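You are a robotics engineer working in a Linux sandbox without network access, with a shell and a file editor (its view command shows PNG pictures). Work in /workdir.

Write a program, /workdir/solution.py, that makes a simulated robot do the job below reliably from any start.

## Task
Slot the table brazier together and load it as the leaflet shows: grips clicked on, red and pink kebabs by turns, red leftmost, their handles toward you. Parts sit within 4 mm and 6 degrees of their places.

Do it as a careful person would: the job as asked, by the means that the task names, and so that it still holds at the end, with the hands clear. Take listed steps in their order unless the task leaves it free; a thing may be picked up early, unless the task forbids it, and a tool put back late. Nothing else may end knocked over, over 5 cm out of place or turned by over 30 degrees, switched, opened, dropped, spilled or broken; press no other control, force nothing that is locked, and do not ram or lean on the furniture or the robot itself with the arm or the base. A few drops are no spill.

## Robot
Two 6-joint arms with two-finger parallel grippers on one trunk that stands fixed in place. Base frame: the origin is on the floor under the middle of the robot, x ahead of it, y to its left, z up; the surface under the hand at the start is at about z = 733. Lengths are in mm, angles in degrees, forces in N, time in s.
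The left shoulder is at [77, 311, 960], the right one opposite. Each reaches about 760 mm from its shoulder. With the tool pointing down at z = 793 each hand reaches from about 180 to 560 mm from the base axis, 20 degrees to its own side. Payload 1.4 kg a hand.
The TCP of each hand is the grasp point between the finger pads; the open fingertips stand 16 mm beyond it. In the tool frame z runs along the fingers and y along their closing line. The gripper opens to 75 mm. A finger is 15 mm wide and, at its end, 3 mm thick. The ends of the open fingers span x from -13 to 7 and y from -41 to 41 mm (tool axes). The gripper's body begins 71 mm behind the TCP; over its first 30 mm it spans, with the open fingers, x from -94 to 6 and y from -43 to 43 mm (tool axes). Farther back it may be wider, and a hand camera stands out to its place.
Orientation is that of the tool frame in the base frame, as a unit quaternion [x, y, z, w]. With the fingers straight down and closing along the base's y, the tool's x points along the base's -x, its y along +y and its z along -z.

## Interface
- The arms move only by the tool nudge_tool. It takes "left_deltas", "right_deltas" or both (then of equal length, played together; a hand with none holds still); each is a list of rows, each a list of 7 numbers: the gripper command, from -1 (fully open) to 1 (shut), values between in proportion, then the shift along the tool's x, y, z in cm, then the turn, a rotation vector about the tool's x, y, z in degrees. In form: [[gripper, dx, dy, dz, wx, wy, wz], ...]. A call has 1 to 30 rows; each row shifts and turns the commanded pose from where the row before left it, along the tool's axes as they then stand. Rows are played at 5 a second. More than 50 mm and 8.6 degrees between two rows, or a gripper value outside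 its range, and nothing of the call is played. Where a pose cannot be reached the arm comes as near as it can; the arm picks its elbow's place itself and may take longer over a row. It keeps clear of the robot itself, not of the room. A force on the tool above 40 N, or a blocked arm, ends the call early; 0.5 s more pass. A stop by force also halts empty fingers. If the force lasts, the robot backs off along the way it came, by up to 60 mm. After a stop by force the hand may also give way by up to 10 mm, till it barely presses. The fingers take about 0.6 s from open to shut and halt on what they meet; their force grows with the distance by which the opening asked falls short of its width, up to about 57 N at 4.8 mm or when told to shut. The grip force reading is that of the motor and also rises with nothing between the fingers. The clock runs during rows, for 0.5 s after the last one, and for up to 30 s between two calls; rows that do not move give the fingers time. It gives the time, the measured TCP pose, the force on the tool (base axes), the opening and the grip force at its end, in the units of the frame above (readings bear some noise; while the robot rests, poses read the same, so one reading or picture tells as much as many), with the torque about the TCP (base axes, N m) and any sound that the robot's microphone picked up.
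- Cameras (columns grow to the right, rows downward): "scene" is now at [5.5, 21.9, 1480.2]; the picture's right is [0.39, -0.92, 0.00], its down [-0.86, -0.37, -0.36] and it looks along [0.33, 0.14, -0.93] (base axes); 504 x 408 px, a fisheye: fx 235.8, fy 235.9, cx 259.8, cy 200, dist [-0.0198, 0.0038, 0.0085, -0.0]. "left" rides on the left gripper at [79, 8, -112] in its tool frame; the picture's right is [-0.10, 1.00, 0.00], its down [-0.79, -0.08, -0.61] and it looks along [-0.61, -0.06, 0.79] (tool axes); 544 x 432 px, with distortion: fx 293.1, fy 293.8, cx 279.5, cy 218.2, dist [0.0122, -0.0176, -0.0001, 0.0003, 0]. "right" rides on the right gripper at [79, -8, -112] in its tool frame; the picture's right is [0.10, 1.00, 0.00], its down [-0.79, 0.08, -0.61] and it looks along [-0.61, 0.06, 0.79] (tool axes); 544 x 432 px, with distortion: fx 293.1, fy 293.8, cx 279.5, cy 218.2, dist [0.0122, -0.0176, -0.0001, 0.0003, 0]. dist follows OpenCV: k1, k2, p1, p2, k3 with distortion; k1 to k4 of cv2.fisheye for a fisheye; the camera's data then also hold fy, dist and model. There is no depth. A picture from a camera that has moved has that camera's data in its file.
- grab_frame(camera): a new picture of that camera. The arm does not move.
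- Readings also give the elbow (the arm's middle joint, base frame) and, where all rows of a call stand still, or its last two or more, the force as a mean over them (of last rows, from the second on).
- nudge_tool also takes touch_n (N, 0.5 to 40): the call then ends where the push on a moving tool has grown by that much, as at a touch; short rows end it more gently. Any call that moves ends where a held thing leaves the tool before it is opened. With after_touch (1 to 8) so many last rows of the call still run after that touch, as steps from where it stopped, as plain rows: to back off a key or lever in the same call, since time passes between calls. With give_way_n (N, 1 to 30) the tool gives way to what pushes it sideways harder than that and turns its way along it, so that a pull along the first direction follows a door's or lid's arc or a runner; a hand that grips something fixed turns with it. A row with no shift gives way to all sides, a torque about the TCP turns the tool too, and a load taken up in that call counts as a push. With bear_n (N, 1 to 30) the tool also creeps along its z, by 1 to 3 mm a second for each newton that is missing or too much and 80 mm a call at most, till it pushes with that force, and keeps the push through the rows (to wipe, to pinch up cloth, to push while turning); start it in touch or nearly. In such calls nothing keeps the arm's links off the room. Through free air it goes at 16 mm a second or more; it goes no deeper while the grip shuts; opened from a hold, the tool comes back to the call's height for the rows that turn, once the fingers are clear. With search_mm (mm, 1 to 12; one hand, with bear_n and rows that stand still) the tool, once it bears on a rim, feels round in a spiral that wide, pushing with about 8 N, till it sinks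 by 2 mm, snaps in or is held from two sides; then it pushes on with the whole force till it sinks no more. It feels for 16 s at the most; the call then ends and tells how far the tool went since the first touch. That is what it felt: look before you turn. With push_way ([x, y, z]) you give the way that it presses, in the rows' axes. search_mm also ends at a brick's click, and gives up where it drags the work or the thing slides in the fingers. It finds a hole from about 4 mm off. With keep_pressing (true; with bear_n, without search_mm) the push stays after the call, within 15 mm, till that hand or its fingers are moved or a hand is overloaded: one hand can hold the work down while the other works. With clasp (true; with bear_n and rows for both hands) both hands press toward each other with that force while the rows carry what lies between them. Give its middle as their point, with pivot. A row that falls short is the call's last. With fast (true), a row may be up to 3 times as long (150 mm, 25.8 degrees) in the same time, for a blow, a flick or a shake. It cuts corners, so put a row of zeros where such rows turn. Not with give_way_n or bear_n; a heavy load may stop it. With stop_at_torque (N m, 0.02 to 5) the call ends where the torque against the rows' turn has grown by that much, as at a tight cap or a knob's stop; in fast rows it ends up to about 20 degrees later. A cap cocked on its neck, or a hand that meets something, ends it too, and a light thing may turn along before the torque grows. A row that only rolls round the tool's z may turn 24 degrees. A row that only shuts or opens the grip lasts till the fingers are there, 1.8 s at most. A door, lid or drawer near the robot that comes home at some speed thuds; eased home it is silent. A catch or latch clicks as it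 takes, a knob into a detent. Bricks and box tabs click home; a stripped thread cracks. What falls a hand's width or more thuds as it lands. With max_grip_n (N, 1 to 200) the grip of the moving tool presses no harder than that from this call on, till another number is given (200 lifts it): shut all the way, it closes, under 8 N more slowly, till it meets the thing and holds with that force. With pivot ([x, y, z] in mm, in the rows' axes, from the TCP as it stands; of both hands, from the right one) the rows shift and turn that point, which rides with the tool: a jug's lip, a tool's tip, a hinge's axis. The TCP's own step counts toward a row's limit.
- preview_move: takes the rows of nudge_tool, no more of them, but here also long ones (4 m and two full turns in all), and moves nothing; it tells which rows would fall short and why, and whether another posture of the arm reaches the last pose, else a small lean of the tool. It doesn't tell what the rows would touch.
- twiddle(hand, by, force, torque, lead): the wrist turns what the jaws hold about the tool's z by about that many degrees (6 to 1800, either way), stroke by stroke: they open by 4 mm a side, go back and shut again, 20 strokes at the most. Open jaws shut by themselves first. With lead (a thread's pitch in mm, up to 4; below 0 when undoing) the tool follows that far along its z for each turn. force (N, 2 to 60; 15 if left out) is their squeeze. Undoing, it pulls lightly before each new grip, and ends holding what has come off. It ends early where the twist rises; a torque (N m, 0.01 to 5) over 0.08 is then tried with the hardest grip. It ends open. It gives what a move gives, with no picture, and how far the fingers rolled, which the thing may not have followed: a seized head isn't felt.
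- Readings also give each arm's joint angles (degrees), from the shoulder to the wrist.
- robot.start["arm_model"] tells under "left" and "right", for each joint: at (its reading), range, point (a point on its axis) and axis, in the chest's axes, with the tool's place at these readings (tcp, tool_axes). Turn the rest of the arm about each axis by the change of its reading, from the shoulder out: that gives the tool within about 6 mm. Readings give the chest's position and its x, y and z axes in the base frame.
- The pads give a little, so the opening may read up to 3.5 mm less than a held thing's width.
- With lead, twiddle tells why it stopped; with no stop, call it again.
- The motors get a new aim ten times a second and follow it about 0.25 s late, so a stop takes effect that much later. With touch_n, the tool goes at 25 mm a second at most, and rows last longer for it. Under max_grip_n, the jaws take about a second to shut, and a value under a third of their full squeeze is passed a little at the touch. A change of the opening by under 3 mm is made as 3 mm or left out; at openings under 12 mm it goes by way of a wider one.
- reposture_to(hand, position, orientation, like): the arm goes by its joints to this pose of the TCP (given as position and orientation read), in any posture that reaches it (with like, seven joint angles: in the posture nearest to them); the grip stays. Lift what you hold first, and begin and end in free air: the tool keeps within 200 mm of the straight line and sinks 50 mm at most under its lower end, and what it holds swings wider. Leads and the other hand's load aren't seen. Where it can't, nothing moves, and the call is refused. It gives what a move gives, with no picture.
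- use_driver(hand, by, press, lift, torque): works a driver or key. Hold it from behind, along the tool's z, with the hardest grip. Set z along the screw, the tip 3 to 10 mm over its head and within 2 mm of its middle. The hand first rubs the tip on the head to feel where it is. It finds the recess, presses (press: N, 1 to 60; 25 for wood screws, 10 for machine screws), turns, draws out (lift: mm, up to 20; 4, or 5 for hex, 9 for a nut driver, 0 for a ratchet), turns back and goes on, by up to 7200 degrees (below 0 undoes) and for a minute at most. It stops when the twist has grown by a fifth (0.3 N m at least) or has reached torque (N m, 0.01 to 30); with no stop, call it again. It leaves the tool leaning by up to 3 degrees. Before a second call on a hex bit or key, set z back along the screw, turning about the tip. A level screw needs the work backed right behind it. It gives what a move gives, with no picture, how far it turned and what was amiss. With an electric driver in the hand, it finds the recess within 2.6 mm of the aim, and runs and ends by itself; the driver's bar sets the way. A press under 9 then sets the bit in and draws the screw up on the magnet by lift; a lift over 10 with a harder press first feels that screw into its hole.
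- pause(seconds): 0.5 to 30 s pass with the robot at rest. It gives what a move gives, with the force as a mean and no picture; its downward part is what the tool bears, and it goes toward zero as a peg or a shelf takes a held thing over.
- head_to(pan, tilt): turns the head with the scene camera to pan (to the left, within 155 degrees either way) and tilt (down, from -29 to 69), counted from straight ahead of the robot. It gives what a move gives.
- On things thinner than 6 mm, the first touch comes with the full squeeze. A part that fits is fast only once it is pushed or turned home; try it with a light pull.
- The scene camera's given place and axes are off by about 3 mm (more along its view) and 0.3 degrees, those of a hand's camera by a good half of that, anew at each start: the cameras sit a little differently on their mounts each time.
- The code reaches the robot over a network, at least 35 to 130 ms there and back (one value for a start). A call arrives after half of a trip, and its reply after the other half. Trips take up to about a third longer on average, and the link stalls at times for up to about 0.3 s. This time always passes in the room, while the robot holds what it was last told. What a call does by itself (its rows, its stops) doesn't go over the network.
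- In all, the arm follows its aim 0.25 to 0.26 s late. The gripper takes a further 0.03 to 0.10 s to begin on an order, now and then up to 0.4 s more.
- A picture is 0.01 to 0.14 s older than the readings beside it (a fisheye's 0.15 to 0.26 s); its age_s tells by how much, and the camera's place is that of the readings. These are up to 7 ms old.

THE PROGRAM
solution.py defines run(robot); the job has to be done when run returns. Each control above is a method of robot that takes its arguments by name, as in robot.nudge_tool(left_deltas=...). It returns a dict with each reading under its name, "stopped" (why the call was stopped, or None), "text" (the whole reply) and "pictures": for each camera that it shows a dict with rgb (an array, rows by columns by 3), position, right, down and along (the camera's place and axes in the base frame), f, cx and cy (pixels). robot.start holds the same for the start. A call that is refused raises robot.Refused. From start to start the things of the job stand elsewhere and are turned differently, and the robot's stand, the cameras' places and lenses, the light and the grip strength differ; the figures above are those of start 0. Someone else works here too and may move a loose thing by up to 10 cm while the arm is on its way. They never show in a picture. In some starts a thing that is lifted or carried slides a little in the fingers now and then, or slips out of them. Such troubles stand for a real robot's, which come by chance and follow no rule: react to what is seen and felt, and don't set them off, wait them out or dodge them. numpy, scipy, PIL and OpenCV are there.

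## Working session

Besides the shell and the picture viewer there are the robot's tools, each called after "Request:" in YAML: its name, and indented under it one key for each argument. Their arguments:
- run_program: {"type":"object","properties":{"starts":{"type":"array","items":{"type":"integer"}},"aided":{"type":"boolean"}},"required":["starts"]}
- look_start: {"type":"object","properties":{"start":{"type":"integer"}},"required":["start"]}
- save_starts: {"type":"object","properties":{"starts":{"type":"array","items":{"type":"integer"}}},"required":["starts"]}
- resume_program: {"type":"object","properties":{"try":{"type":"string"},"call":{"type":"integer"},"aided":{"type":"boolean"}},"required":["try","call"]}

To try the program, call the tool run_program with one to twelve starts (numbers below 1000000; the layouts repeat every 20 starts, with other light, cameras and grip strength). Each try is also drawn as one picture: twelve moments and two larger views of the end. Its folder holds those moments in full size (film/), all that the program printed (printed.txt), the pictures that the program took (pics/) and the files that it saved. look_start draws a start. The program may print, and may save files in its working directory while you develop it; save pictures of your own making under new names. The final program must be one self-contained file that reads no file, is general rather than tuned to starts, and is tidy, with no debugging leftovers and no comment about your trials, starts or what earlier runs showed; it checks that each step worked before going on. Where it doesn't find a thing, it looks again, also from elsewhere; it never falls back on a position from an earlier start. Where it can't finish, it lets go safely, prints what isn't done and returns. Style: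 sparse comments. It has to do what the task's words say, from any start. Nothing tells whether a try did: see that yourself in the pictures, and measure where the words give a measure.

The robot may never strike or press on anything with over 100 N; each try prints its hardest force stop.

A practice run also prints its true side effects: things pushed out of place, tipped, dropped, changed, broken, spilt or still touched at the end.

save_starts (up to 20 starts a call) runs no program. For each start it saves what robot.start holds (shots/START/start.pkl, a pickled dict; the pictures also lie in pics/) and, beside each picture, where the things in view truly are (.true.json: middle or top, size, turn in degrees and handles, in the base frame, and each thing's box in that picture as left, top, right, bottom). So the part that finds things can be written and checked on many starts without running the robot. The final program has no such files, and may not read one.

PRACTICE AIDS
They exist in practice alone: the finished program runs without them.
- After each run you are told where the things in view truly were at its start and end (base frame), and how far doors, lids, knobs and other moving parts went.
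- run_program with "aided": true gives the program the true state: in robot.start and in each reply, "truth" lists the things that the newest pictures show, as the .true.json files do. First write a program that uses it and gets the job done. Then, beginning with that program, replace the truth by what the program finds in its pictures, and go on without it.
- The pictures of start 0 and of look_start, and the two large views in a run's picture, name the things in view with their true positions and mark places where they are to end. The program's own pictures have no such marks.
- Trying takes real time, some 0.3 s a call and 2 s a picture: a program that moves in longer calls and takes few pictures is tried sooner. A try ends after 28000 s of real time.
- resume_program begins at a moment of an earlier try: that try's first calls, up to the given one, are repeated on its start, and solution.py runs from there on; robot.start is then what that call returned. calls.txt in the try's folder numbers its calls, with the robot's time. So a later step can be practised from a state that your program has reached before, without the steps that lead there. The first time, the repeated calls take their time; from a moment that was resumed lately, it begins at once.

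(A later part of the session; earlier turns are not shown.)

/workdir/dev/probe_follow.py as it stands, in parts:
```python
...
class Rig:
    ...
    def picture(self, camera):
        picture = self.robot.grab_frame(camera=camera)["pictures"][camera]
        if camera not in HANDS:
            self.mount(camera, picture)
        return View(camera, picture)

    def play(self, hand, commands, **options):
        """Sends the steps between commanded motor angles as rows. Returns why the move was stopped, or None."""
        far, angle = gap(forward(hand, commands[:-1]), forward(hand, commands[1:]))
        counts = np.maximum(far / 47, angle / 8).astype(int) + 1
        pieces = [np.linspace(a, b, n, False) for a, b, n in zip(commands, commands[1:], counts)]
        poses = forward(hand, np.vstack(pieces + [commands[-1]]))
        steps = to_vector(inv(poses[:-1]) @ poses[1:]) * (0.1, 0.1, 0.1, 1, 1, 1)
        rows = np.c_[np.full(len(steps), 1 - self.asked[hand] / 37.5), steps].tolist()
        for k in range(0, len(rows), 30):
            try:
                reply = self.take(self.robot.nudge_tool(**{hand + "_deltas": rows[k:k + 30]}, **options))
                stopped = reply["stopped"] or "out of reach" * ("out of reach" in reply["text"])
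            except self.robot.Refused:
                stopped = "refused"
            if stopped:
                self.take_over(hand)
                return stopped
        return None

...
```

```bash
cd /workdir; python3 dev/measure.py <<'EOF'
380: 490 69 747 -89; 491 -53 803 1; 425 68 808 91; 488 191 803 -179; 555 70 808 91; 490 70 791 91; 488 0 795 90; 490 137 795 91; 455 164 839 -89; 456 126 839 -89; 455 87 839 -89; 454 50 839 -89; 455 12 839 -89; 456 -26 839 -89; 488 191 863 1; 491 -52 863 -179
381: 466 -62 747 90; 465 60 803 -180; 401 -63 808 -90; 467 -184 803 0; 531 -62 808 -90; 464 -62 791 -90; 469 6 795 -90; 465 -130 795 -89; 432 33 839 -90; 430 -6 839 -90; 432 -43 839 -90; 433 -157 839 -90; 432 -120 839 -90; 432 -81 839 -90; 467 -184 863 -180; 465 60 863 0
382: 454 22 747 -91; 455 144 803 179; 389 23 808 89; 452 -100 803 -1; 519 21 808 90; 454 22 791 89; 452 -47 795 -91; 453 89 795 89; 419 41 839 -91; 419 -73 839 -90; 419 -35 839 -91; 421 79 839 -90; 420 117 839 -91; 420 3 839 -91; 455 144 863 179; 452 -100 863 -1
384: 480 88 747 -84; 468 210 803 -174; 415 82 808 96; 491 -33 803 6; 545 94 808 -84; 481 88 791 96; 487 21 795 96; 475 155 795 96; 438 179 839 -84; 448 66 839 -85; 444 104 839 -85; 441 142 839 -84; 451 28 839 -85; 456 -9 839 -84; 468 209 863 -175; 491 -33 863 5
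385: 462 1 747 -78; 436 120 803 -168; 399 -13 808 102; 488 -118 803 12; 526 15 808 102; 459 0 791 102; 445 67 795 -78; 476 -68 795 -77; 422 11 839 -78; 413 48 839 -78; 408 86 839 -78; 448 -99 839 -78; 441 -63 839 -78; 431 -26 839 -78; 488 -118 863 12; 436 120 863 -168
386: 474 75 747 -86; 465 197 803 4; 539 80 808 -86; 482 -46 803 4; 408 71 808 94; 473 74 791 -86; 478 7 795 -86; 468 144 795 94; 432 168 839 -86; 446 -22 839 -86; 443 16 839 -86; 436 129 839 -86; 437 91 839 -86; 440 53 839 -86; 465 197 863 -176; 482 -46 863 -176
387: 460 127 747 103; 433 246 803 -167; 396 113 808 103; 486 9 804 -167; 523 142 808 103; 460 128 791 -77; 474 62 795 -77; 445 193 795 -77; 404 213 839 -77; 447 27 839 -77; 422 139 839 -77; 413 176 839 -77; 437 65 839 -77; 429 102 839 -78; 433 246 863 -167; 486 9 863 13
388: 486 8 747 -79; 462 128 803 -169; 422 -4 808 101; 509 -112 803 11; 549 21 808 101; 487 8 791 -79; 499 -59 795 101; 473 76 795 102; 462 -54 839 -79; 455 -16 839 -79; 433 95 839 -79; 469 -91 839 -79; 446 19 839 -79; 441 58 839 -79; 462 128 863 -169; 509 -112 863 -169
389: 493 42 747 -82; 478 163 803 -172; 428 33 808 97; 508 -79 803 8; 558 51 808 97; 494 42 791 -83; 501 -26 795 -83; 483 109 795 -83; 448 131 839 -82; 461 19 839 -82; 456 56 839 -82; 452 93 839 -82; 466 -19 839 -83; 471 -58 839 -82; 478 163 863 -173; 508 -79 863 7
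390: 462 94 747 -87; 456 216 803 -177; 397 91 808 93; 467 -27 803 3; 527 98 808 -87; 462 95 791 -87; 464 26 795 -87; 457 162 795 93; 422 188 839 -87; 426 150 839 -87; 427 112 839 -88; 427 73 839 -87; 430 36 839 -87; 431 -2 839 -87; 456 216 863 -177; 467 -27 863 2
391: 498 79 747 -80; 477 199 803 10; 434 68 808 100; 519 -41 803 -170; 562 90 808 100; 499 78 791 -80; 510 12 795 100; 487 146 795 -80; 459 91 839 -80; 481 -20 839 -80; 474 17 839 -80; 455 129 839 -80; 448 166 839 -80; 466 54 839 -80; 519 -41 863 10; 477 199 863 10
EOF
awk '{printf "%s %s %s; ", $1,$2,$4}' runs/107_start383/calls.txt | sed 's/nudge_tool/n/g; s/grab_frame/G/g'; echo; ls runs/107_start383/pics/*.png | xargs -n1 basename | tr '\n' ' '
```

```text
380 worst 3.0 mm (briq), 1 deg
381 worst 3.6 mm (briq), 1 deg
382 worst 2.1 mm (briq), 1 deg
384 worst 2.1 mm (pink), 1 deg
385 worst 3.2 mm (grate), 1 deg
386 worst 1.7 mm (briq), 0 deg
387 worst 1.8 mm (red), 1 deg
388 worst 2.2 mm (red), 1 deg
389 worst 1.8 mm (pink), 1 deg
390 worst 1.9 mm (briq), 1 deg
391 worst 1.4 mm (red), 0 deg
1 3.1 n; 2 6.2 n; 3 7.6 head_to; 4 7.7 G; 5 20.9 n; 6 21.0 G; 7 26.3 n; 8 26.4 G; 9 29.7 n; 10 29.8 G; 11 33.2 n; 12 33.4 G; 13 37.2 n; 14 37.3 G; 15 40.6 n; 16 40.7 G; 17 45.7 n; 18 49.8 n; 19 49.9 G; 20 53.6 n; 21 53.7 G; 22 56.7 n; 23 56.8 G; 24 62.1 n; 25 62.2 G; 26 65.1 n; 27 65.2 G; 28 68.7 n; 29 68.8 G; 30 73.3 n; 31 74.5 n; 32 75.8 n; 33 81.2 n; 34 81.3 G; 35 88.0 n; 36 88.2 G; 37 94.8 n; 38 94.9 G; 39 98.8 n; 40 98.9 G; 41 115.6 n; 42 119.5 n; 43 119.6 G; 44 120.8 n; 45 122.0 n; 46 123.1 n; 47 124.3 n; 48 125.4 n; 49 126.6 n; 50 127.8 n; 51 129.0 n; 52 130.1 n; 53 131.1 n; 54 132.3 n; 55 133.3 n; 56 135.4 n; 57 135.5 G; 58 137.8 n; 59 144.2 n; 60 144.3 G; 61 146.6 n; 62 147.8 n; 63 148.9 n; 64 151.5 n; 65 151.6 G;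 66 155.9 n; 67 156.0 G; 68 162.4 n; 69 164.3 n; 70 164.4 G; 71 164.7 G; 72 166.0 n; 73 167.1 n; 74 168.1 n; 75 169.3 n; 76 171.1 n; 77 172.3 n; 78 172.5 G; 79 173.8 n; 80 174.9 n; 81 177.3 n; 82 177.4 G; 83 184.5 n; 84 185.8 n; 85 190.4 n; 86 190.6 G; 87 191.9 n; 88 193.9 n; 89 195.0 n; 90 199.4 n; 91 201.5 pause; 92 202.8 n; 93 203.8 n; 94 209.5 n; 95 210.6 n; 96 211.7 head_to; 97 211.8 G; 98 213.3 n; 99 214.1 n; 100 218.3 n; 101 218.4 G; 102 225.0 n; 103 225.1 G; 104 227.9 n; 105 228.0 G; 106 241.3 n; 107 242.5 head_to; 108 242.6 G; 109 243.8 n; 110 244.6 n; 111 248.8 n; 112 248.9 G; 113 255.9 n; 114 257.1 n; 115 257.2 G; 116 259.1 n; 117 259.2 G; 118 268.9 n; 119 269.0 G; 120 271.2 n; 121 271.3 G; 122 289.3 n; 123 290.4 head_to; 124 290.5 G; 125 291.8 n; 126 292.7 n; 127 296.8 n; 128 296.9 G; 129 299.1 n; 130 299.2 G; 131 306.2 n; 132 307.0 n; 133 307.1 G; 134 321.3 n; 135 322.4 head_to; 136 322.5 G; 137 323.8 n; 138 324.6 n; 139 328.4 n; 140 328.5 G; 141 330.2 n; 142 330.5 G; 143 337.5 n; 144 338.3 n; 145 338.4 G; 146 352.3 n; 147 353.4 head_to; 148 353.5 G; 149 354.9 n; 150 355.7 n; 151 361.3 n; 152 361.4 G; 153 363.8 n; 154 363.9 G; 155 366.2 n; 156 366.3 G; 157 380.8 n; 158 381.9 head_to; 159 382.0 G; 160 383.4 n; 161 384.2 n; 162 390.0 n; 163 390.1 G; 164 397.2 n; 165 398.4 n; 166 398.5 G; 167 403.7 n; 168 403.8 G; 169 417.1 n; 
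000_left.png 000_right.png 000_scene.png 005_scene.png 008_right.png 011_right.png 013_right.png 016_right.png 018_right.png 021_right.png 025_left.png 028_left.png 030_left.png 033_left.png 035_left.png 038_left.png 045_left.png 048_left.png 051_left.png 053_left.png 057_left.png 073_left.png 077_left.png 083_left.png 086_left.png 090_left.png 091_right.png 098_left.png 103_right.png 108_left.png 121_scene.png 125_left.png 128_left.png 130_left.png 134_scene.png 138_left.png 142_left.png 144_left.png 146_left.png 149_left.png 153_scene.png 157_left.png 159_left.png 163_left.png 167_scene.png 171_left.png 173_left.png 176_left.png 180_scene.png 184_left.png 186_left.png 188_left.png 192_scene.png 196_left.png 199_left.png 202_left.png 
```

View /workdir/runs/107_start383/film.png

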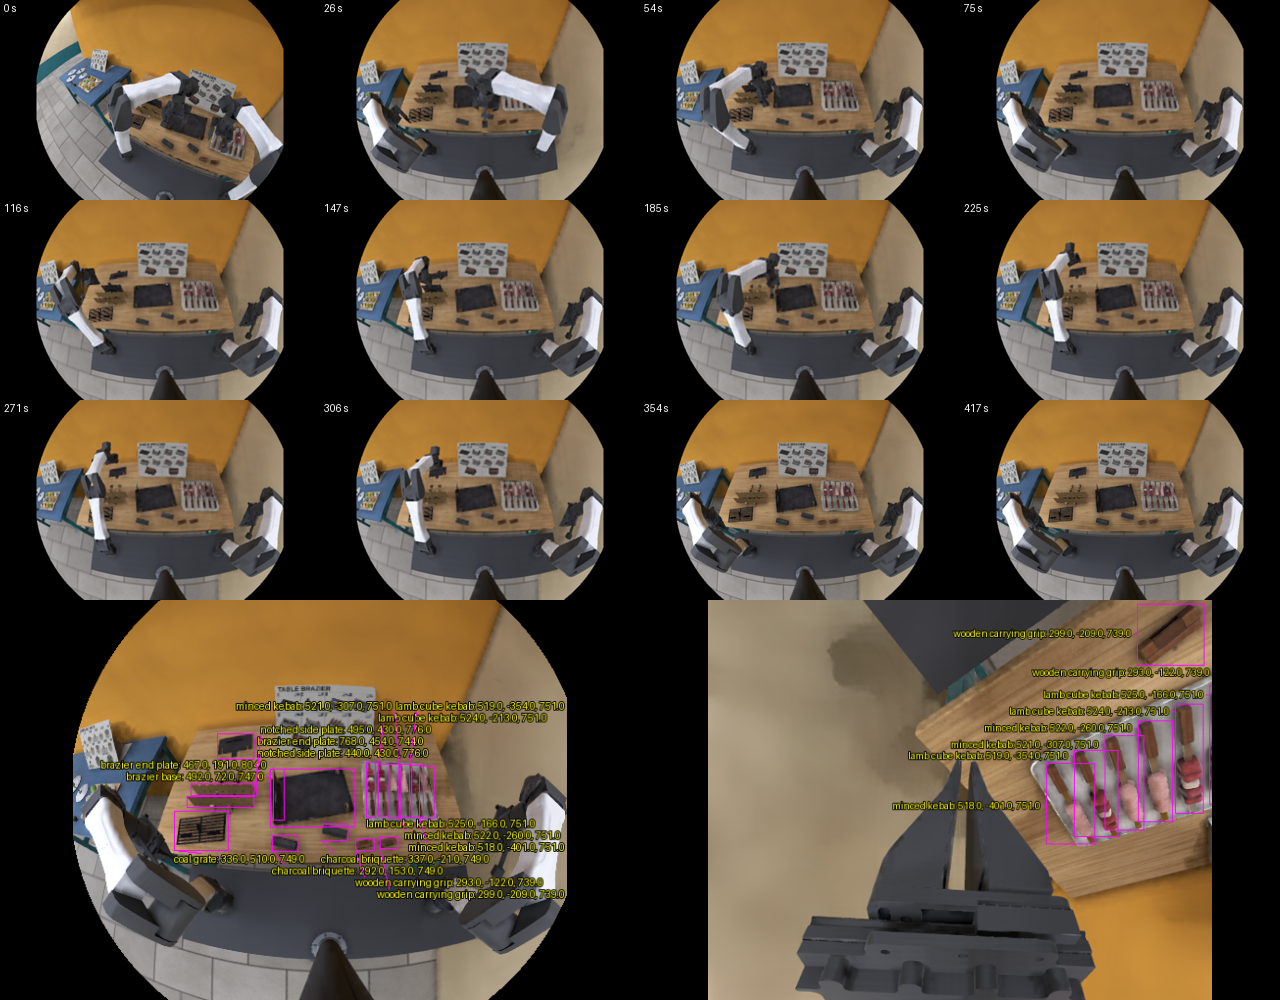

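```bash
cd /workdir; cat src/h_grasps.py
```

```text
from g_looking import *  # DEV


# ---------------------------------------------------------------- grasps

X_AXIS, Y_AXIS = np.eye(3)[:2]
GRASP = np.dtype([("pose", float, (4, 4)), ("held", float, (4, 4)), ("style", "U5"), ("soft", bool)] + [
    (field, float) for field in ("cost", "give", "run", "push", "lift", "width", "opening", "force")])
TIP_GAP = 1.5


def span(limit, step):
    return np.arange(-limit, limit + 1, step)


def grasp(pose, held, style, cost, width, opening, give=0.0, run=12.0, push=0.0, lift=40.0, force=200, soft=False):
    """The tool comes along its z for `run`, to `pose` on the thing and `push` beyond, where the fingers close from
    `opening`. Once lifted, it is at `held`."""
    return tuple(map(locals().get, GRASP.names))


def pinches(points, closing, leans, bite, width, opening, cost=0.0, style="flat", at=np.eye(4), **more):
    """Tool poses on a thing. The fingertips reach `bite` past a point, or up to `give` less where the table is in
    the way, and lean from the thing's upright about the closing line."""
    rows = []
    for (k, point), y, lean in itertools.product(enumerate(points), (closing, -closing), leans):
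        T = at @ frame(np.cross(UP, y), y, -UP, point) @ turn("y", lean) @ shift(z=bite - 16)
        rows.append(grasp(T, T, style, cost + 0.5 * (k > 0), width, opening, **more))
    return rows


def ledge_pinches():
    """Pinches on the ledge of a fallen end plate. Taken askew, the plate turns square to the pads as it lifts."""
    rows = []
    for face, sign, skew, lean in itertools.product((1, -1), (1, -1), span(35, 5), span(45, 15)):
        y, z = sign * UP, -face * Y_AXIS
        square = frame(np.cross(y, z), y, z, (0, face * 9.5, LEDGE - 2))
        T = square @ turn("x", skew) @ turn("y", lean)
        width = 4 * np.cos(skew * DEG) + 12.5 * abs(np.sin(skew * DEG))
        opening = 2 * round(max(width + 9, 19) / 2)
        tips = np.array(list(itertools.product((-5.5, 6.5), (-opening / 2 - 3, opening / 2 + 3), (16,))))
        depth = ((face * carry(T, tips)[:, 1]).min() - 2) / -(face * T[1, 2])
        push = (opening - width) / 2 * abs(np.tan(skew * DEG)) + 2
        held = square @ turn("y", lean) @ shift(z=-10 - abs(skew) / 10)
        cost = 2 + (skew / 18) ** 2 + (lean / 40) ** 2
        rows.append(grasp(T @ shift(z=depth), held, "skew", cost, 4, opening, push=push, lift=75))
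    return rows


def rims(*places):
    return [shift(x, 0, z) @ turn("y", angle) for x, z, angle in places]


FEET = rims((0, 0, 180), (60, 0, 180), (-60, 0, 180))
END_RIMS = rims((90, 15, 90), (-90, 15, -90), (0, TAB_TOP, 0), (46, 95, 0), (-46, 95, 0), (79, 95, 0), (-79, 95, 0))
TEETH = rims(*[(x, 75, 0) for x in span(76, 38)])


def rim_pinches(places):
    """Pinches on the raised rims of a fallen plate, askew like those on a ledge."""
    rows = []
    for rim, skew in itertools.product(places, (22, 29, 36, 43, -22, -29, -36, -43)):
        for square, *_ in pinches([(0, 0, 0)], Y_AXIS, span(40, 20), 14, 3, 20, at=rim):
            T = square @ shift(z=9) @ turn("x", skew) @ shift(z=-9)
            cost = 2.5 + (skew / 20) ** 2 + (skew / 40) ** 20 + abs(rim[0, 3]) / 60
            rows.append(grasp(T, square, "skew", cost, 3, 20, run=28, lift=110))
    return rows


FOOT_PINCHES = [row for rim in FEET for row in pinches([(0, 0, 0)], Y_AXIS, span(40, 20), 24, 3, 24, 1, at=rim)]
GRASPS = dict(
    base=pinches([(x, y, 14) for x in (0, 60, -60) for y in (101, -101)], Y_AXIS, span(20, 10), 3, 3, 22)
    + pinches([(x, 0, 14) for x in (148.5, -148.5)], X_AXIS, span(20, 10), 3, 3, 22),
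    end_plate=pinches([(0, 0, 84), (0, 0, 96), (35, 0, 72), (-35, 0, 72)], Y_AXIS, span(50, 10), 8, 3, 24)
    + pinches([(0, 0, 110)], X_AXIS, span(40, 10), 8, 30, 46, 1.5, "edge")
    + FOOT_PINCHES + ledge_pinches() + rim_pinches(FEET + END_RIMS),
    side_plate=[row for z, cost in ((42, 0), (55, 0.8)) for row in pinches(
        [(0, 0, z), (38, 0, z), (-38, 0, z)], Y_AXIS, span(54, 9), 10, 3, 22, cost)]
    + FOOT_PINCHES + rim_pinches(FEET + TEETH),
    grate=pinches([(0, 0, 19)], X_AXIS, span(32, 8), 11, 5.5, 28, lift=90),
    briquette=[row for opening, cost in ((60, 0), (48, 0.8)) for row in pinches(
        [(0, 0, 0), (22, 0, 0), (-22, 0, 0)], Y_AXIS, span(60, 10), 11, 36, opening, cost, "edge", give=7, force=20)]
    + [row for roll, width in ((0, 36), (30, 31), (-30, 31)) for row in pinches(
        [(x, 0, 0) for x in (0, 15, -15, 30, -30)], Y_AXIS, span(40, 20), 1, width, width + 10, 3, "edge",
        turn("x", roll), force=20)],
    grip=pinches([(0, 0, 16)], Y_AXIS, span(40, 10), 11, 13, 30, give=4)
    + [row for at in turn("x", [90, -90]) for row in
       pinches([(0, 0, 0)], X_AXIS, span(30, 10), 6, 60, 75, 0, "ends", shift(z=10) @ at, give=5)
       + pinches([(0, 0, 0)], Y_AXIS, span(15, 15), 6, 26, 42, 0, "width", shift(z=13) @ at, give=5)]
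    + pinches([(0, 0, 0)], X_AXIS, span(40, 10), 8, 60, 75, 2, "ends", shift(z=6) @ turn("x", 180)),
    red_kebab=pinches([(-112, 0, 0), (-125, 0, 0)], Y_AXIS, span(48, 8), 11, 16.5, 32, give=4, force=22)
    + [row for bite, cost in ((9, 4), (1, 5)) for row in pinches(
        [(-20, 0, 0), (-41, 0, 0)], Y_AXIS, span(48, 12), bite, 28, 40, cost, "edge", force=6)],
    # Mince dents under any grip that could hold the skewer level by its handle. It rolls square to the pads.
    pink_kebab=[(turn("x", roll) @ pose, *rest) for roll, bite, far, cost in (
        (0, 11, -41, 0), (0, 6, -41, 1.2), (10, 6, -41, 2), (-10, 6, -41, 2), (0, 1, -5, 5))
        for pose, *rest in pinches([(-20, 0, 0), (far, 0, 0)], Y_AXIS, span(48, 8), bite, 23, 32, cost, "edge",
                                   give=max(bite - 5, 0), force=3.5, soft=True)])


@functools.lru_cache
def sound_grasps(kind):
    def sound(g):
        hand, own = hand_shape("left", g.opening), carry(inv(g.pose @ shift(z=g.push)), SHAPES[kind].skin)
        body = inside(hand, own[own[:, 2] < -67]).min(initial=9)
        return body > 1 and inside(SHAPES[kind], carry(g.pose, hand.skin)).min() > 0.2

    choices = np.array(GRASPS[kind], GRASP).view(np.recarray)
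    return choices[list(map(sound, choices))]


def grasps(kind):
    """The grasps in which the open hand keeps clear of the thing itself."""
    return sound_grasps(kind).copy()


def lowest(hand, tools, openings):
    """Height over the table of the open hand's lowest corner."""
    out = np.zeros(len(tools))
    for size in set(openings):
        out[openings == size] = carry(tools[openings == size], hand_shape(hand, size).corners)[..., 2].min(-1)
    return out - TABLE


def grasps_at(hand, kind, T):
    """The grasps on a thing at T that its support leaves room for."""
    choices = grasps(kind)
    tools = T @ choices.pose
    height = carry(T, SHAPES[kind].corners)[:, 2].min() - TABLE
    support = height * (height > 2) * (choices.give > 0)
    back = np.maximum(support + TIP_GAP - lowest(hand, tools, choices.opening), 0) / np.maximum(-tools[:, 2, 2], 1e-3)
    choices.cost[(choices.style == "skew") & (T[2, 2] > 0.9)] = np.inf
    choices.cost += np.where((back <= choices.give) & (tools[:, 2, 2] < -0.3), 0.2 * back, np.inf)
    retreat = shift(z=-np.minimum(back, choices.give))
    choices.pose, choices.held = choices.pose @ retreat, choices.held @ retreat
    return choices


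def grounded(shape, T):
    return shift(z=TABLE - carry(T, shape.corners)[..., 2].min(-1)) @ T


def settled(shape, T):
    """The pose that a thing left nearly upright on the table rocks into."""
    return grounded(shape, shift(*T[:3, 3]) @ turn("z", heading(T)) if T[2, 2] > 0.9 else T)


def headroom(belief, name, T, tools):
    """The lift that brings the fingertips clear of the thing's top."""
    return carry(T, belief.shape(name).corners)[:, 2].max() - carry(tools, [(0, 0, 16)])[..., 0, 2] + 15


def tilt(tools):
    return np.arccos(np.clip(-tools[..., 2, 2], -1, 1)) / DEG


def awkwardness(belief, hand, tools, lifted, least=2.5):
    """Cost of working with the tool in these poses; infinite out of reach."""
    spare = np.minimum(belief.solve(hand, tools)[1], belief.solve(hand, lifted)[1])
    clear = body_room(carry(tools, [(86, 0, -119)]))[..., 0] > 9
    return np.where(clear & (spare > least), (tilt(tools) / 40) ** 2 + 8 / np.maximum(spare, 1), np.inf)


def rate(belief, hand, name, T, choices, rise=0.0, least=2.5, tightest=2.0):
    """Cost of each grasp while the thing is at T; infinite where it cannot be done."""
    tools = T @ choices.pose
    lifted = shift(z=np.maximum(headroom(belief, name, T, tools), np.maximum(choices.lift, rise))) @ tools
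    cost = awkwardness(belief, hand, tools @ shift(z=choices.push), lifted @ shift(z=choices.push), least)
    possible = np.isfinite(cost + choices.cost) & (lowest(hand, tools, choices.opening) > 0)
    cost[~possible] = np.inf
    ignore = [name, OTHER[hand]] + ["tray"] * ("kebab" in name)
    for size in set(choices.opening[possible]):
        k = np.flatnonzero((choices.opening == size) & possible)
        poses = np.array([tools[k], lifted[k], tools[k] @ shift(z=-choices.run[k])])
        room = clearance(belief, hand, poses, size, ignore, {}, 12, 12).min(0)
        cost[k] += np.where(room > tightest, 0.2 * (12 - room), np.inf)
    return cost


def straddles(belief, names, tools, openings):
    """Whether a rim of one of the named things would come between the fingertips."""
    tips = np.column_stack(grid((-5.5, 6.5), np.linspace(-0.55, 0.55, 25), 16))
    tips = np.einsum("nij,npj->npi", tools[:, :3, :3], tips * (1 + np.outer(openings - 1, Y_AXIS))[:, None])
    return distance_to(belief, names, tips + tools[:, None, :3, 3] + 2 * UP, 5).min(1) < 0


def burden(belief, name, others):
    """Cost for other things that lie in the way of lifting this one."""
    lifted = carry(shift(z=np.arange(8, 60, 2.5)) @ belief.pose(name), belief.shape(name).skin)
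    return min((distance_to(belief, set(others) - {name}, lifted, 5) < 0).sum() / 4, 20)


def taking_costs(giver, hold, local, choices, costs):
    """Adds to the costs of the other hand's grasps for nearness to a hand that holds the thing at `local`."""
    costs = np.array(costs)
    for size in set(choices.opening[np.isfinite(costs)]):
        k = np.flatnonzero((choices.opening == size) & np.isfinite(costs))
        tools = local @ choices.pose[k] @ shift(z=[[0], [-25], [-50]])
        points = carry(tools, hand_shape(OTHER[giver], size).skin)
        apart = np.min([inside(hand_shape(giver, w), points).min((0, 2)) for w in (hold.width, hold.opening)], 0)
        costs[k] += np.where(apart > 7.5, 30 / np.maximum(apart, 1), np.inf)
    return costs
```

```bash
cd /workdir; cmp solution.py bak/solution_ctx26b.py && echo "solution.py is the tested version"; sed -n '/# -* arm/,$p' src/a_geometry.py; grep -n "def solve" -A16 src/c_belief.py; sed -n '/def free_spots/,/def reopen/p' src/j_job.py
```

```text
solution.py is the tested version
# ---------------------------------------------------------------- arm

LIMITS = np.array([[-148, -88, -80, -88, -88, -118], [148, 118, 85, 88, 88, 118]], float)
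UPPER_ARM, FOREARM, WRIST, HAND = 264.0, (245.0, 60.0), 74.0, (44.0, 166.3)
LINKS = [("z", None), ("y", shift(20)), ("y", shift(z=UPPER_ARM)), ("y", shift(FOREARM[0], 0, FOREARM[1])),
         ("z", shift(WRIST)), ("x", shift())]
FLANGE = turn("y", 90) @ shift(HAND[0], 0, HAND[1])
DOWN = turn("y", 180)


def shoulder(hand):
    return np.array([60.0, 300.0 * SIDE[hand], 960.0])


def chain(hand, joints):
    """Frames of the six joints, then of the tool."""
    T, frames = shift(*shoulder(hand)), []
    for k, (axis, link) in enumerate(LINKS):
        T = (T if link is None else T @ link) @ turn(axis, joints[..., k])
        frames.append(T)
    return frames + [T @ FLANGE]


def forward(hand, joints):
    return chain(hand, joints)[-1]


def backward(hand, T):
    """Joint angles for tool poses, and how much farther the arm could stretch."""
    F = T @ inv(FLANGE)
    w = F[..., :3, 3] - shoulder(hand)
    pan = np.arctan2(w[..., 1], w[..., 0]) / DEG
    M = turn("z", -pan) @ F
    pitch = np.arctan2(-M[..., 2, 0], M[..., 0, 0])
    r = np.hypot(w[..., 0], w[..., 1]) - 20 - WRIST * np.cos(pitch)
    z = w[..., 2] + WRIST * np.sin(pitch)
    fore = np.hypot(*FOREARM)
    cosine = (r * r + z * z - UPPER_ARM ** 2 - fore ** 2) / (2 * UPPER_ARM * fore)
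    bend = np.arccos(np.clip(cosine, -1, 1))
    lift = np.arctan2(r, z) - np.arctan2(fore * np.sin(bend), UPPER_ARM + fore * np.cos(bend))
    elbow = bend - np.arctan2(*FOREARM)
    joints = np.stack([pan * DEG, lift, elbow, pitch - lift - elbow, np.arcsin(np.clip(M[..., 1, 0], -1, 1)),
                       np.arctan2(-M[..., 1, 2], M[..., 1, 1])], -1) / DEG
    return joints, UPPER_ARM + fore - np.hypot(r, z)


ARM_RADII = np.array([55, 55, 55, 50, 48, 45, 42, 40, 38, 36])


def arm_spheres(hand, tools):
    """Centres of the balls that cover an arm."""
    frames = chain(hand, backward(hand, tools)[0])
    o = [f[..., :3, 3] for f in frames]
    motor = o[4] + 75 * frames[4][..., :3, 2]
    return np.stack([(2 * o[1] + o[2]) / 3, (o[1] + 2 * o[2]) / 3, o[2], (3 * o[2] + o[3]) / 4, (o[2] + o[3]) / 2,
                     (o[2] + 3 * o[3]) / 4, o[3], (o[3] + o[4]) / 2, o[4], motor], -2)
100:    def solve(self, hand, T):
101-        """Motor angles that put the tool truly at T, and the degrees to spare."""
102-        true, stretch = backward(hand, inv(self.stand(hand)) @ T)
103-        joints = true - self.joint_error(hand, true)[0]
104-        joints = true - self.joint_error(hand, joints)[0]
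105-        limit = np.minimum(joints - LIMITS[0], LIMITS[1] - joints).min(-1)
106-        return joints, np.minimum(limit, stretch / 2)
107-
108-    def locate(self, name):
109-        """Pose of a hand, camera or thing, and how it moves with the state."""
110-        G = np.zeros((6, len(self.x)))
111-        if name is None:
112-            return np.eye(4), G
113-        if name in HANDS:
114-            error, torque = self.joint_error(name, self.joints[name])
115-            frames = self.stand(name) @ np.array(chain(name, self.joints[name] + error))
116-            twists = np.column_stack([adjoint(f)[:, 3 + "xyz".index(link[0])] for f, link in zip(frames, LINKS)])
    def free_spots(self, hand, name, worth=lambda poses: 0):
        """Poses on free parts of the table in which the hand can leave the thing, the best first.
        A thing that has swung round in the fingers may have to be left at a slant."""
        return next(filter(None, (self.spots_at(hand, name, slant, worth) for slant in (0, 18, -18, 36, -36))), [])

    def spots_at(self, hand, name, slant, worth):
        B, shape, g = self.belief, self.belief.shape(name), self.actual_grasp(hand, name)[0]
        rest = (np.eye(4) if g.style == "flat" else self.origin[name]) @ g.held @ turn("y", slant) @ inv(g.held)
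        rest = shift(*-carry(rest, [shape.middle])[0]) @ rest
        low, high = B.fence + (230, -250)
        x, y, angle = self.rng.uniform((B.front, low, 0), (560, high, 360), (20000, 3)).T
        poses = grounded(shape, shift(x, y) @ turn("z", angle) @ rest)
        skin = shape.skin[::len(shape.skin) // 60 + 1]
        room = floor_room(B, set(B.things) - {name}, poses, skin)
        poses, room = poses[room > 12], room[room > 12]
        points = carry(poses, skin)
        free = ((points[..., :2] > (B.front + 12, low)) & (points[..., 1:2] < high)).all((1, 2))
        for T in self.route:
            swept = inside(SHAPES["base"], carry(inv(T), points[free] * (1, 1, 0) + (TABLE + 6) * UP)).min(1)
            free[free] = swept > (28 if KINDS[name] in SMALL else 14)
        poses, room = poses[free], room[free]
        costs = awkwardness(B, hand, poses @ g.held, shift(z=60) @ poses @ g.held)
        costs += (KINDS[name] in SMALL) * np.maximum(32 - room, 0) / 5
        poses, costs = poses[np.isfinite(costs)][:1200], costs[np.isfinite(costs)][:1200]
        if not len(poses):
            return []
        costs += worth(poses) + np.abs(poses[:, 1, 3]) / 150 + self.rng.uniform(0, 1, len(costs))
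        roomy = (T for T in poses[np.argsort(costs)[:250]]
                 if clearance(B, hand, T @ g.held, g.opening, (name, OTHER[hand]), {}, sink=20) > 9)
        return list(itertools.islice(roomy, 30))

    def relay(self, hand, name, places):
        """Sets the thing down where either hand can take it anew and reach its place."""
        B, shape = self.belief, self.belief.shape(name)
        direct, onward = self.onward_costs(name, places)
        for h, (k, g) in itertools.product(HANDS, enumerate(grasps(KINDS[name]))):
            if by_air(KINDS[name], g):
                direct[h][k] = PASSING + taking_costs(h, g, inv(g.held), grasps(KINDS[name]), onward[OTHER[h]]).min()
            direct[h][k] = min(direct[h][k], 40)

        def worth(poses):
            rests, best = np.array([settled(shape, T) for T in poses]), 99
            for h in HANDS:
                choices = grasps_at(h, KINDS[name], rests[0])
                usable = np.isfinite(choices.cost)
                tools = rests[:, None] @ choices.pose[usable]
                costs = awkwardness(B, h, tools, shift(z=50) @ tools) + (choices.cost + direct[h])[usable]
                best = np.minimum(best, costs.min(1))
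            return best

        spots = self.free_spots(hand, name, worth)
        costs = [min((self.pick_costs(h, name, settled(shape, T))[1] + direct[h]).min() for h in HANDS) for T in spots]
        if not np.isfinite(costs).any():
            raise Setback(f"no spot to leave {name} for another grasp")
        note("relay", to_vector(spots[np.argmin(costs)]), np.round(costs[:8], 1), min(costs))  # DEV
        self.lower(hand, name, spots[np.argmin(costs + np.arange(len(costs)) / 20)])

    def carry_on(self, hand, name, due):
        """Seats the held thing or, if this grasp can't or its place is not ready for it, passes it on."""
        kind = KINDS[name]
        places = self.places(next(stage for stage in STAGES if stage.kind == kind))
        costs = self.seat_costs(hand, name, places, self.actual_grasp(hand, name), least=0, tightest=-3)[:, 0]
        note("put", name, hand, places[0].spot, costs.round(1))  # DEV
        ready = kind == due.kind and self.is_free(places[0])
        if ready and costs.min() > 1.5 * PASSING and by_air(kind, self.grasp[hand]):
            meeting = self.meeting(hand, name, grasps(kind), self.onward_costs(name, places)[1][OTHER[hand]])
            if meeting:
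                return self.hand_over(hand, name, *meeting)
            self.setbacks += 1
        if ready and np.isfinite(costs.min()):
            return self.put(hand, name, places[costs.argmin()])
        self.relayed.append(name)
        self.setbacks += self.relayed.count(name) > 3
        if "plate" in kind:
            return self.lower(hand, name, self.origin[name])
        return self.relay(hand, name, places)

    def clear_away(self, name):
        """Picks up a thing that is in the way."""
        if KINDS[name] == "grip" and name not in self.inspected:
            self.inspect(name)
        T = self.belief.pose(name)
        options = [(cost, hand, g) for hand in HANDS for g, cost in zip(*self.pick_costs(hand, name, T))]
        cost, hand, g = min(options, key=lambda option: option[0])
        if not np.isfinite(cost):
            raise Setback(f"no way to move {name} aside")
        self.pick(hand, name, g)

    def at_hand(self, kind):
        """The parts of a kind that are still to be placed and whose poses are known well."""
        return [name for name in self.belief.named(kind) if name not in self.placed
                and (kind != "end_plate" or name in self.inspected)]

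    def fetch(self, places):
        """Picks up a part for the places; what lies loose in the brazier comes first."""
        kind = places[0].stage.kind
        for name in self.strays():
            if KINDS[name] != kind:
                return self.clear_away(name)
        if not self.at_hand(kind):
            for name in set(self.belief.named(kind)) - set(self.placed):
                self.forget(name)
            self.search(kind)
        if not self.at_hand(kind):
            raise Setback(f"no {kind} found")
        for name in sorted(set(self.at_hand(kind)) - self.inspected) * (kind == "grip"):
            self.inspect(name)
        names = self.at_hand(kind)
        urgent = [name for name in names if name in self.strays() or name in self.belief.on_edge]
        self.pick(*self.choose(urgent or names, places))

    def straighten(self, name):
        """Takes hold of a part that lies a little to one side on its seat, lightly if a skewer, and shifts it."""
        B, place, choices = self.belief, self.placed[name], grasps(KINDS[name])
        choices.force[choices.force < 200] = 4
        hand, g = cheapest(choices, [rate(B, hand, name, B.pose(name), choices) for hand in HANDS], name)
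        self.seize(hand, name, g)
        try:
            self.slide_along(hand, name, place, 0.8)
        finally:
            self.let_go(hand, name, "base")
            B.loosen(name, [1.5] * 6)
            B.constrain(name, place.on, place.pose, place.stage.play)
        self.glide(hand, shift(z=45) @ B.pose(hand))
        self.confirm(name, hand, "scene")
        note("straightened", self.misfit(name, place))  # DEV

    def centre_grate(self):
        """Looks closely at the grate, whose rails will guide the briquettes, and shifts it if it is off."""
        B, shots, self.centred = self.belief, [], True
        B.loosen("grate", [2, 2, 0, 0, 0, 1])
        for _ in range(2):
            self.glance(carry(B.pose("grate"), B.shape("grate").corners), shots, (230, 330))
        note("grate at", self.misfit("grate", self.placed["grate"]), B.spread("grate", "base"))  # DEV
        if norm(self.misfit("grate", self.placed["grate"])[:2] / (2, 1.3)) > 1:
            self.straighten("grate")

    def sits(self, name, overhang=0):
        if name not in self.placed or name not in self.belief.things or name in self.belief.on_edge:
            return False
        misfit = np.maximum(np.abs(self.misfit(name, self.placed[name])) - lengthwise(name, overhang), 0)
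        return norm(misfit[:3]) < 3.2 and norm(misfit[3:]) < 5

    def reconsider(self, name):
        """Settles by pictures from two sides whether a part is off its place or only seemed to be."""
        B, place, shots = self.belief, self.placed[name], []
        B.loosen(name, [2] * 6, shift(*centre(B, name)))
        B.loosen(name, lengthwise(name, 4))
        for _ in range(2):
            self.glance(carry(B.pose(name), B.shape(name).corners), shots, (230, 330))
        seated = copy.deepcopy(B)
        seated.on_edge.discard(name)
        seated.put(name, KINDS[name], B.relative(place.on, "base")[0] @ place.pose, [0.6] * 6, "base")
        seated.loosen(name, lengthwise(name, 5))
        trials = [(recall(seated, shots, name) + 0.04, seated), (max(recall(B, shots, name), 0.6), B)]
        note("reconsider", name, [round(t[0], 2) for t in trials], self.misfit(name, place))  # DEV
        adopt_best(B, trials)

    def reopen(self):
```

```bash
cd /workdir; python3 - <<'EOF'
from PIL import Image
ps=['057_left','073_left','077_left','098_left','108_left','128_left']
W=Image.new('RGB',(1500,800))
for i,p in enumerate(ps):
    W.paste(Image.open(f'runs/107_start383/pics/{p}.png').convert('RGB').resize((500,400)),(500*(i%3),400*(i//3)))
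W.save('/tmp/p383.png')
EOF
cat dev/go.sh; ls dev | tr '\n' ' '
```

```text
#!/bin/bash
# usage: go.sh [run ck [steps]]  -> writes the dev driver as solution.py
cd /workdir; cp dev/driver.py solution.py
if [ -n "$2" ]; then sed -i "s/^RESUME=None/RESUME=('$(basename runs/$1*)',$2)/" solution.py; fi
if [ -n "$3" ]; then sed -i "s/^STEPS=999/STEPS=$3/" solution.py; fi
grep -E "^(RESUME|STEPS)" solution.py
if [ -n "$DROPS" ]; then sed -i "s/^DROPS={}/DROPS=dict($DROPS)/" solution.py; grep ^DROPS solution.py; fi

if [ -n "$TOPPLE" ]; then sed -i "s/^TOPPLE={}/TOPPLE=dict($TOPPLE)/" solution.py; grep ^TOPPLE solution.py; fi
if [ -n "$OFFSET" ]; then sed -i "s/^OFFSET={}/OFFSET=dict($OFFSET)/" solution.py; grep ^OFFSET solution.py; fi
if [ -n "$UNTIL" ]; then sed -i "s/^UNTIL=99/UNTIL=$UNTIL/" solution.py; grep ^UNTIL solution.py; fi
__pycache__ bench.py bfail.py build.py calls.py col.py draw.py driver.py driver_resume.py e.py ed.py ends.py exp_plate1.py f.sh falls.py fing.py go.sh hook.py kt.py lg.py lib0.py lock.py m20.sh measure.py mock.py mont.py plan2d.py probe_close.py probe_close2.py probe_follow.py reach.py rec.py rect.py refine.py reg.py resid.py room.py scenes.py servo.py sfm.py sfm2.py sfm3.py sfm4.py sfm5.py sfm6.py show.py sino.py t1.py t10.py t100.py t101.py t102.py t103.py t104.py t11.py t110.py t111.py t112.py t113.py t114.py t115.py t12.py t13.py t14.py t15.py t16.py t17.py t18.py t19.py t2.py t20.py t21.py t22.py t23.py t24.py t25.py t26.py t27.py t28.py t29.py t3.py t30.py t31.py t32.py t33.py t34.py t35.py t36.py t37.py t38.py t39.py t4.py t40.py t41.py t42.py t43.py t44.py t45.py t46.py t47.py t48.py t49.py t5.py t50.py t51.py t52.py t53.py t54.py t55.py t56.py t57.py t58.py t59.py t6.py t60.py t61.py t62.py t63.py t64.py t65.py t66.py t67.py t68.py t69.py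 t7.py t70.py t71.py t72.py t73.py t74.py t8.py t80.py t81.py t82.py t83.py t84.py t85.py t86.py t86b.py t87.py t87b.py t88.py t89.py t9.py t90.py t91.py t92.py t93.py t94.py t95.py t96.py t97.py t98.py t99.py top.py v1.py x1.py x_kebab.py zoom.py 
```

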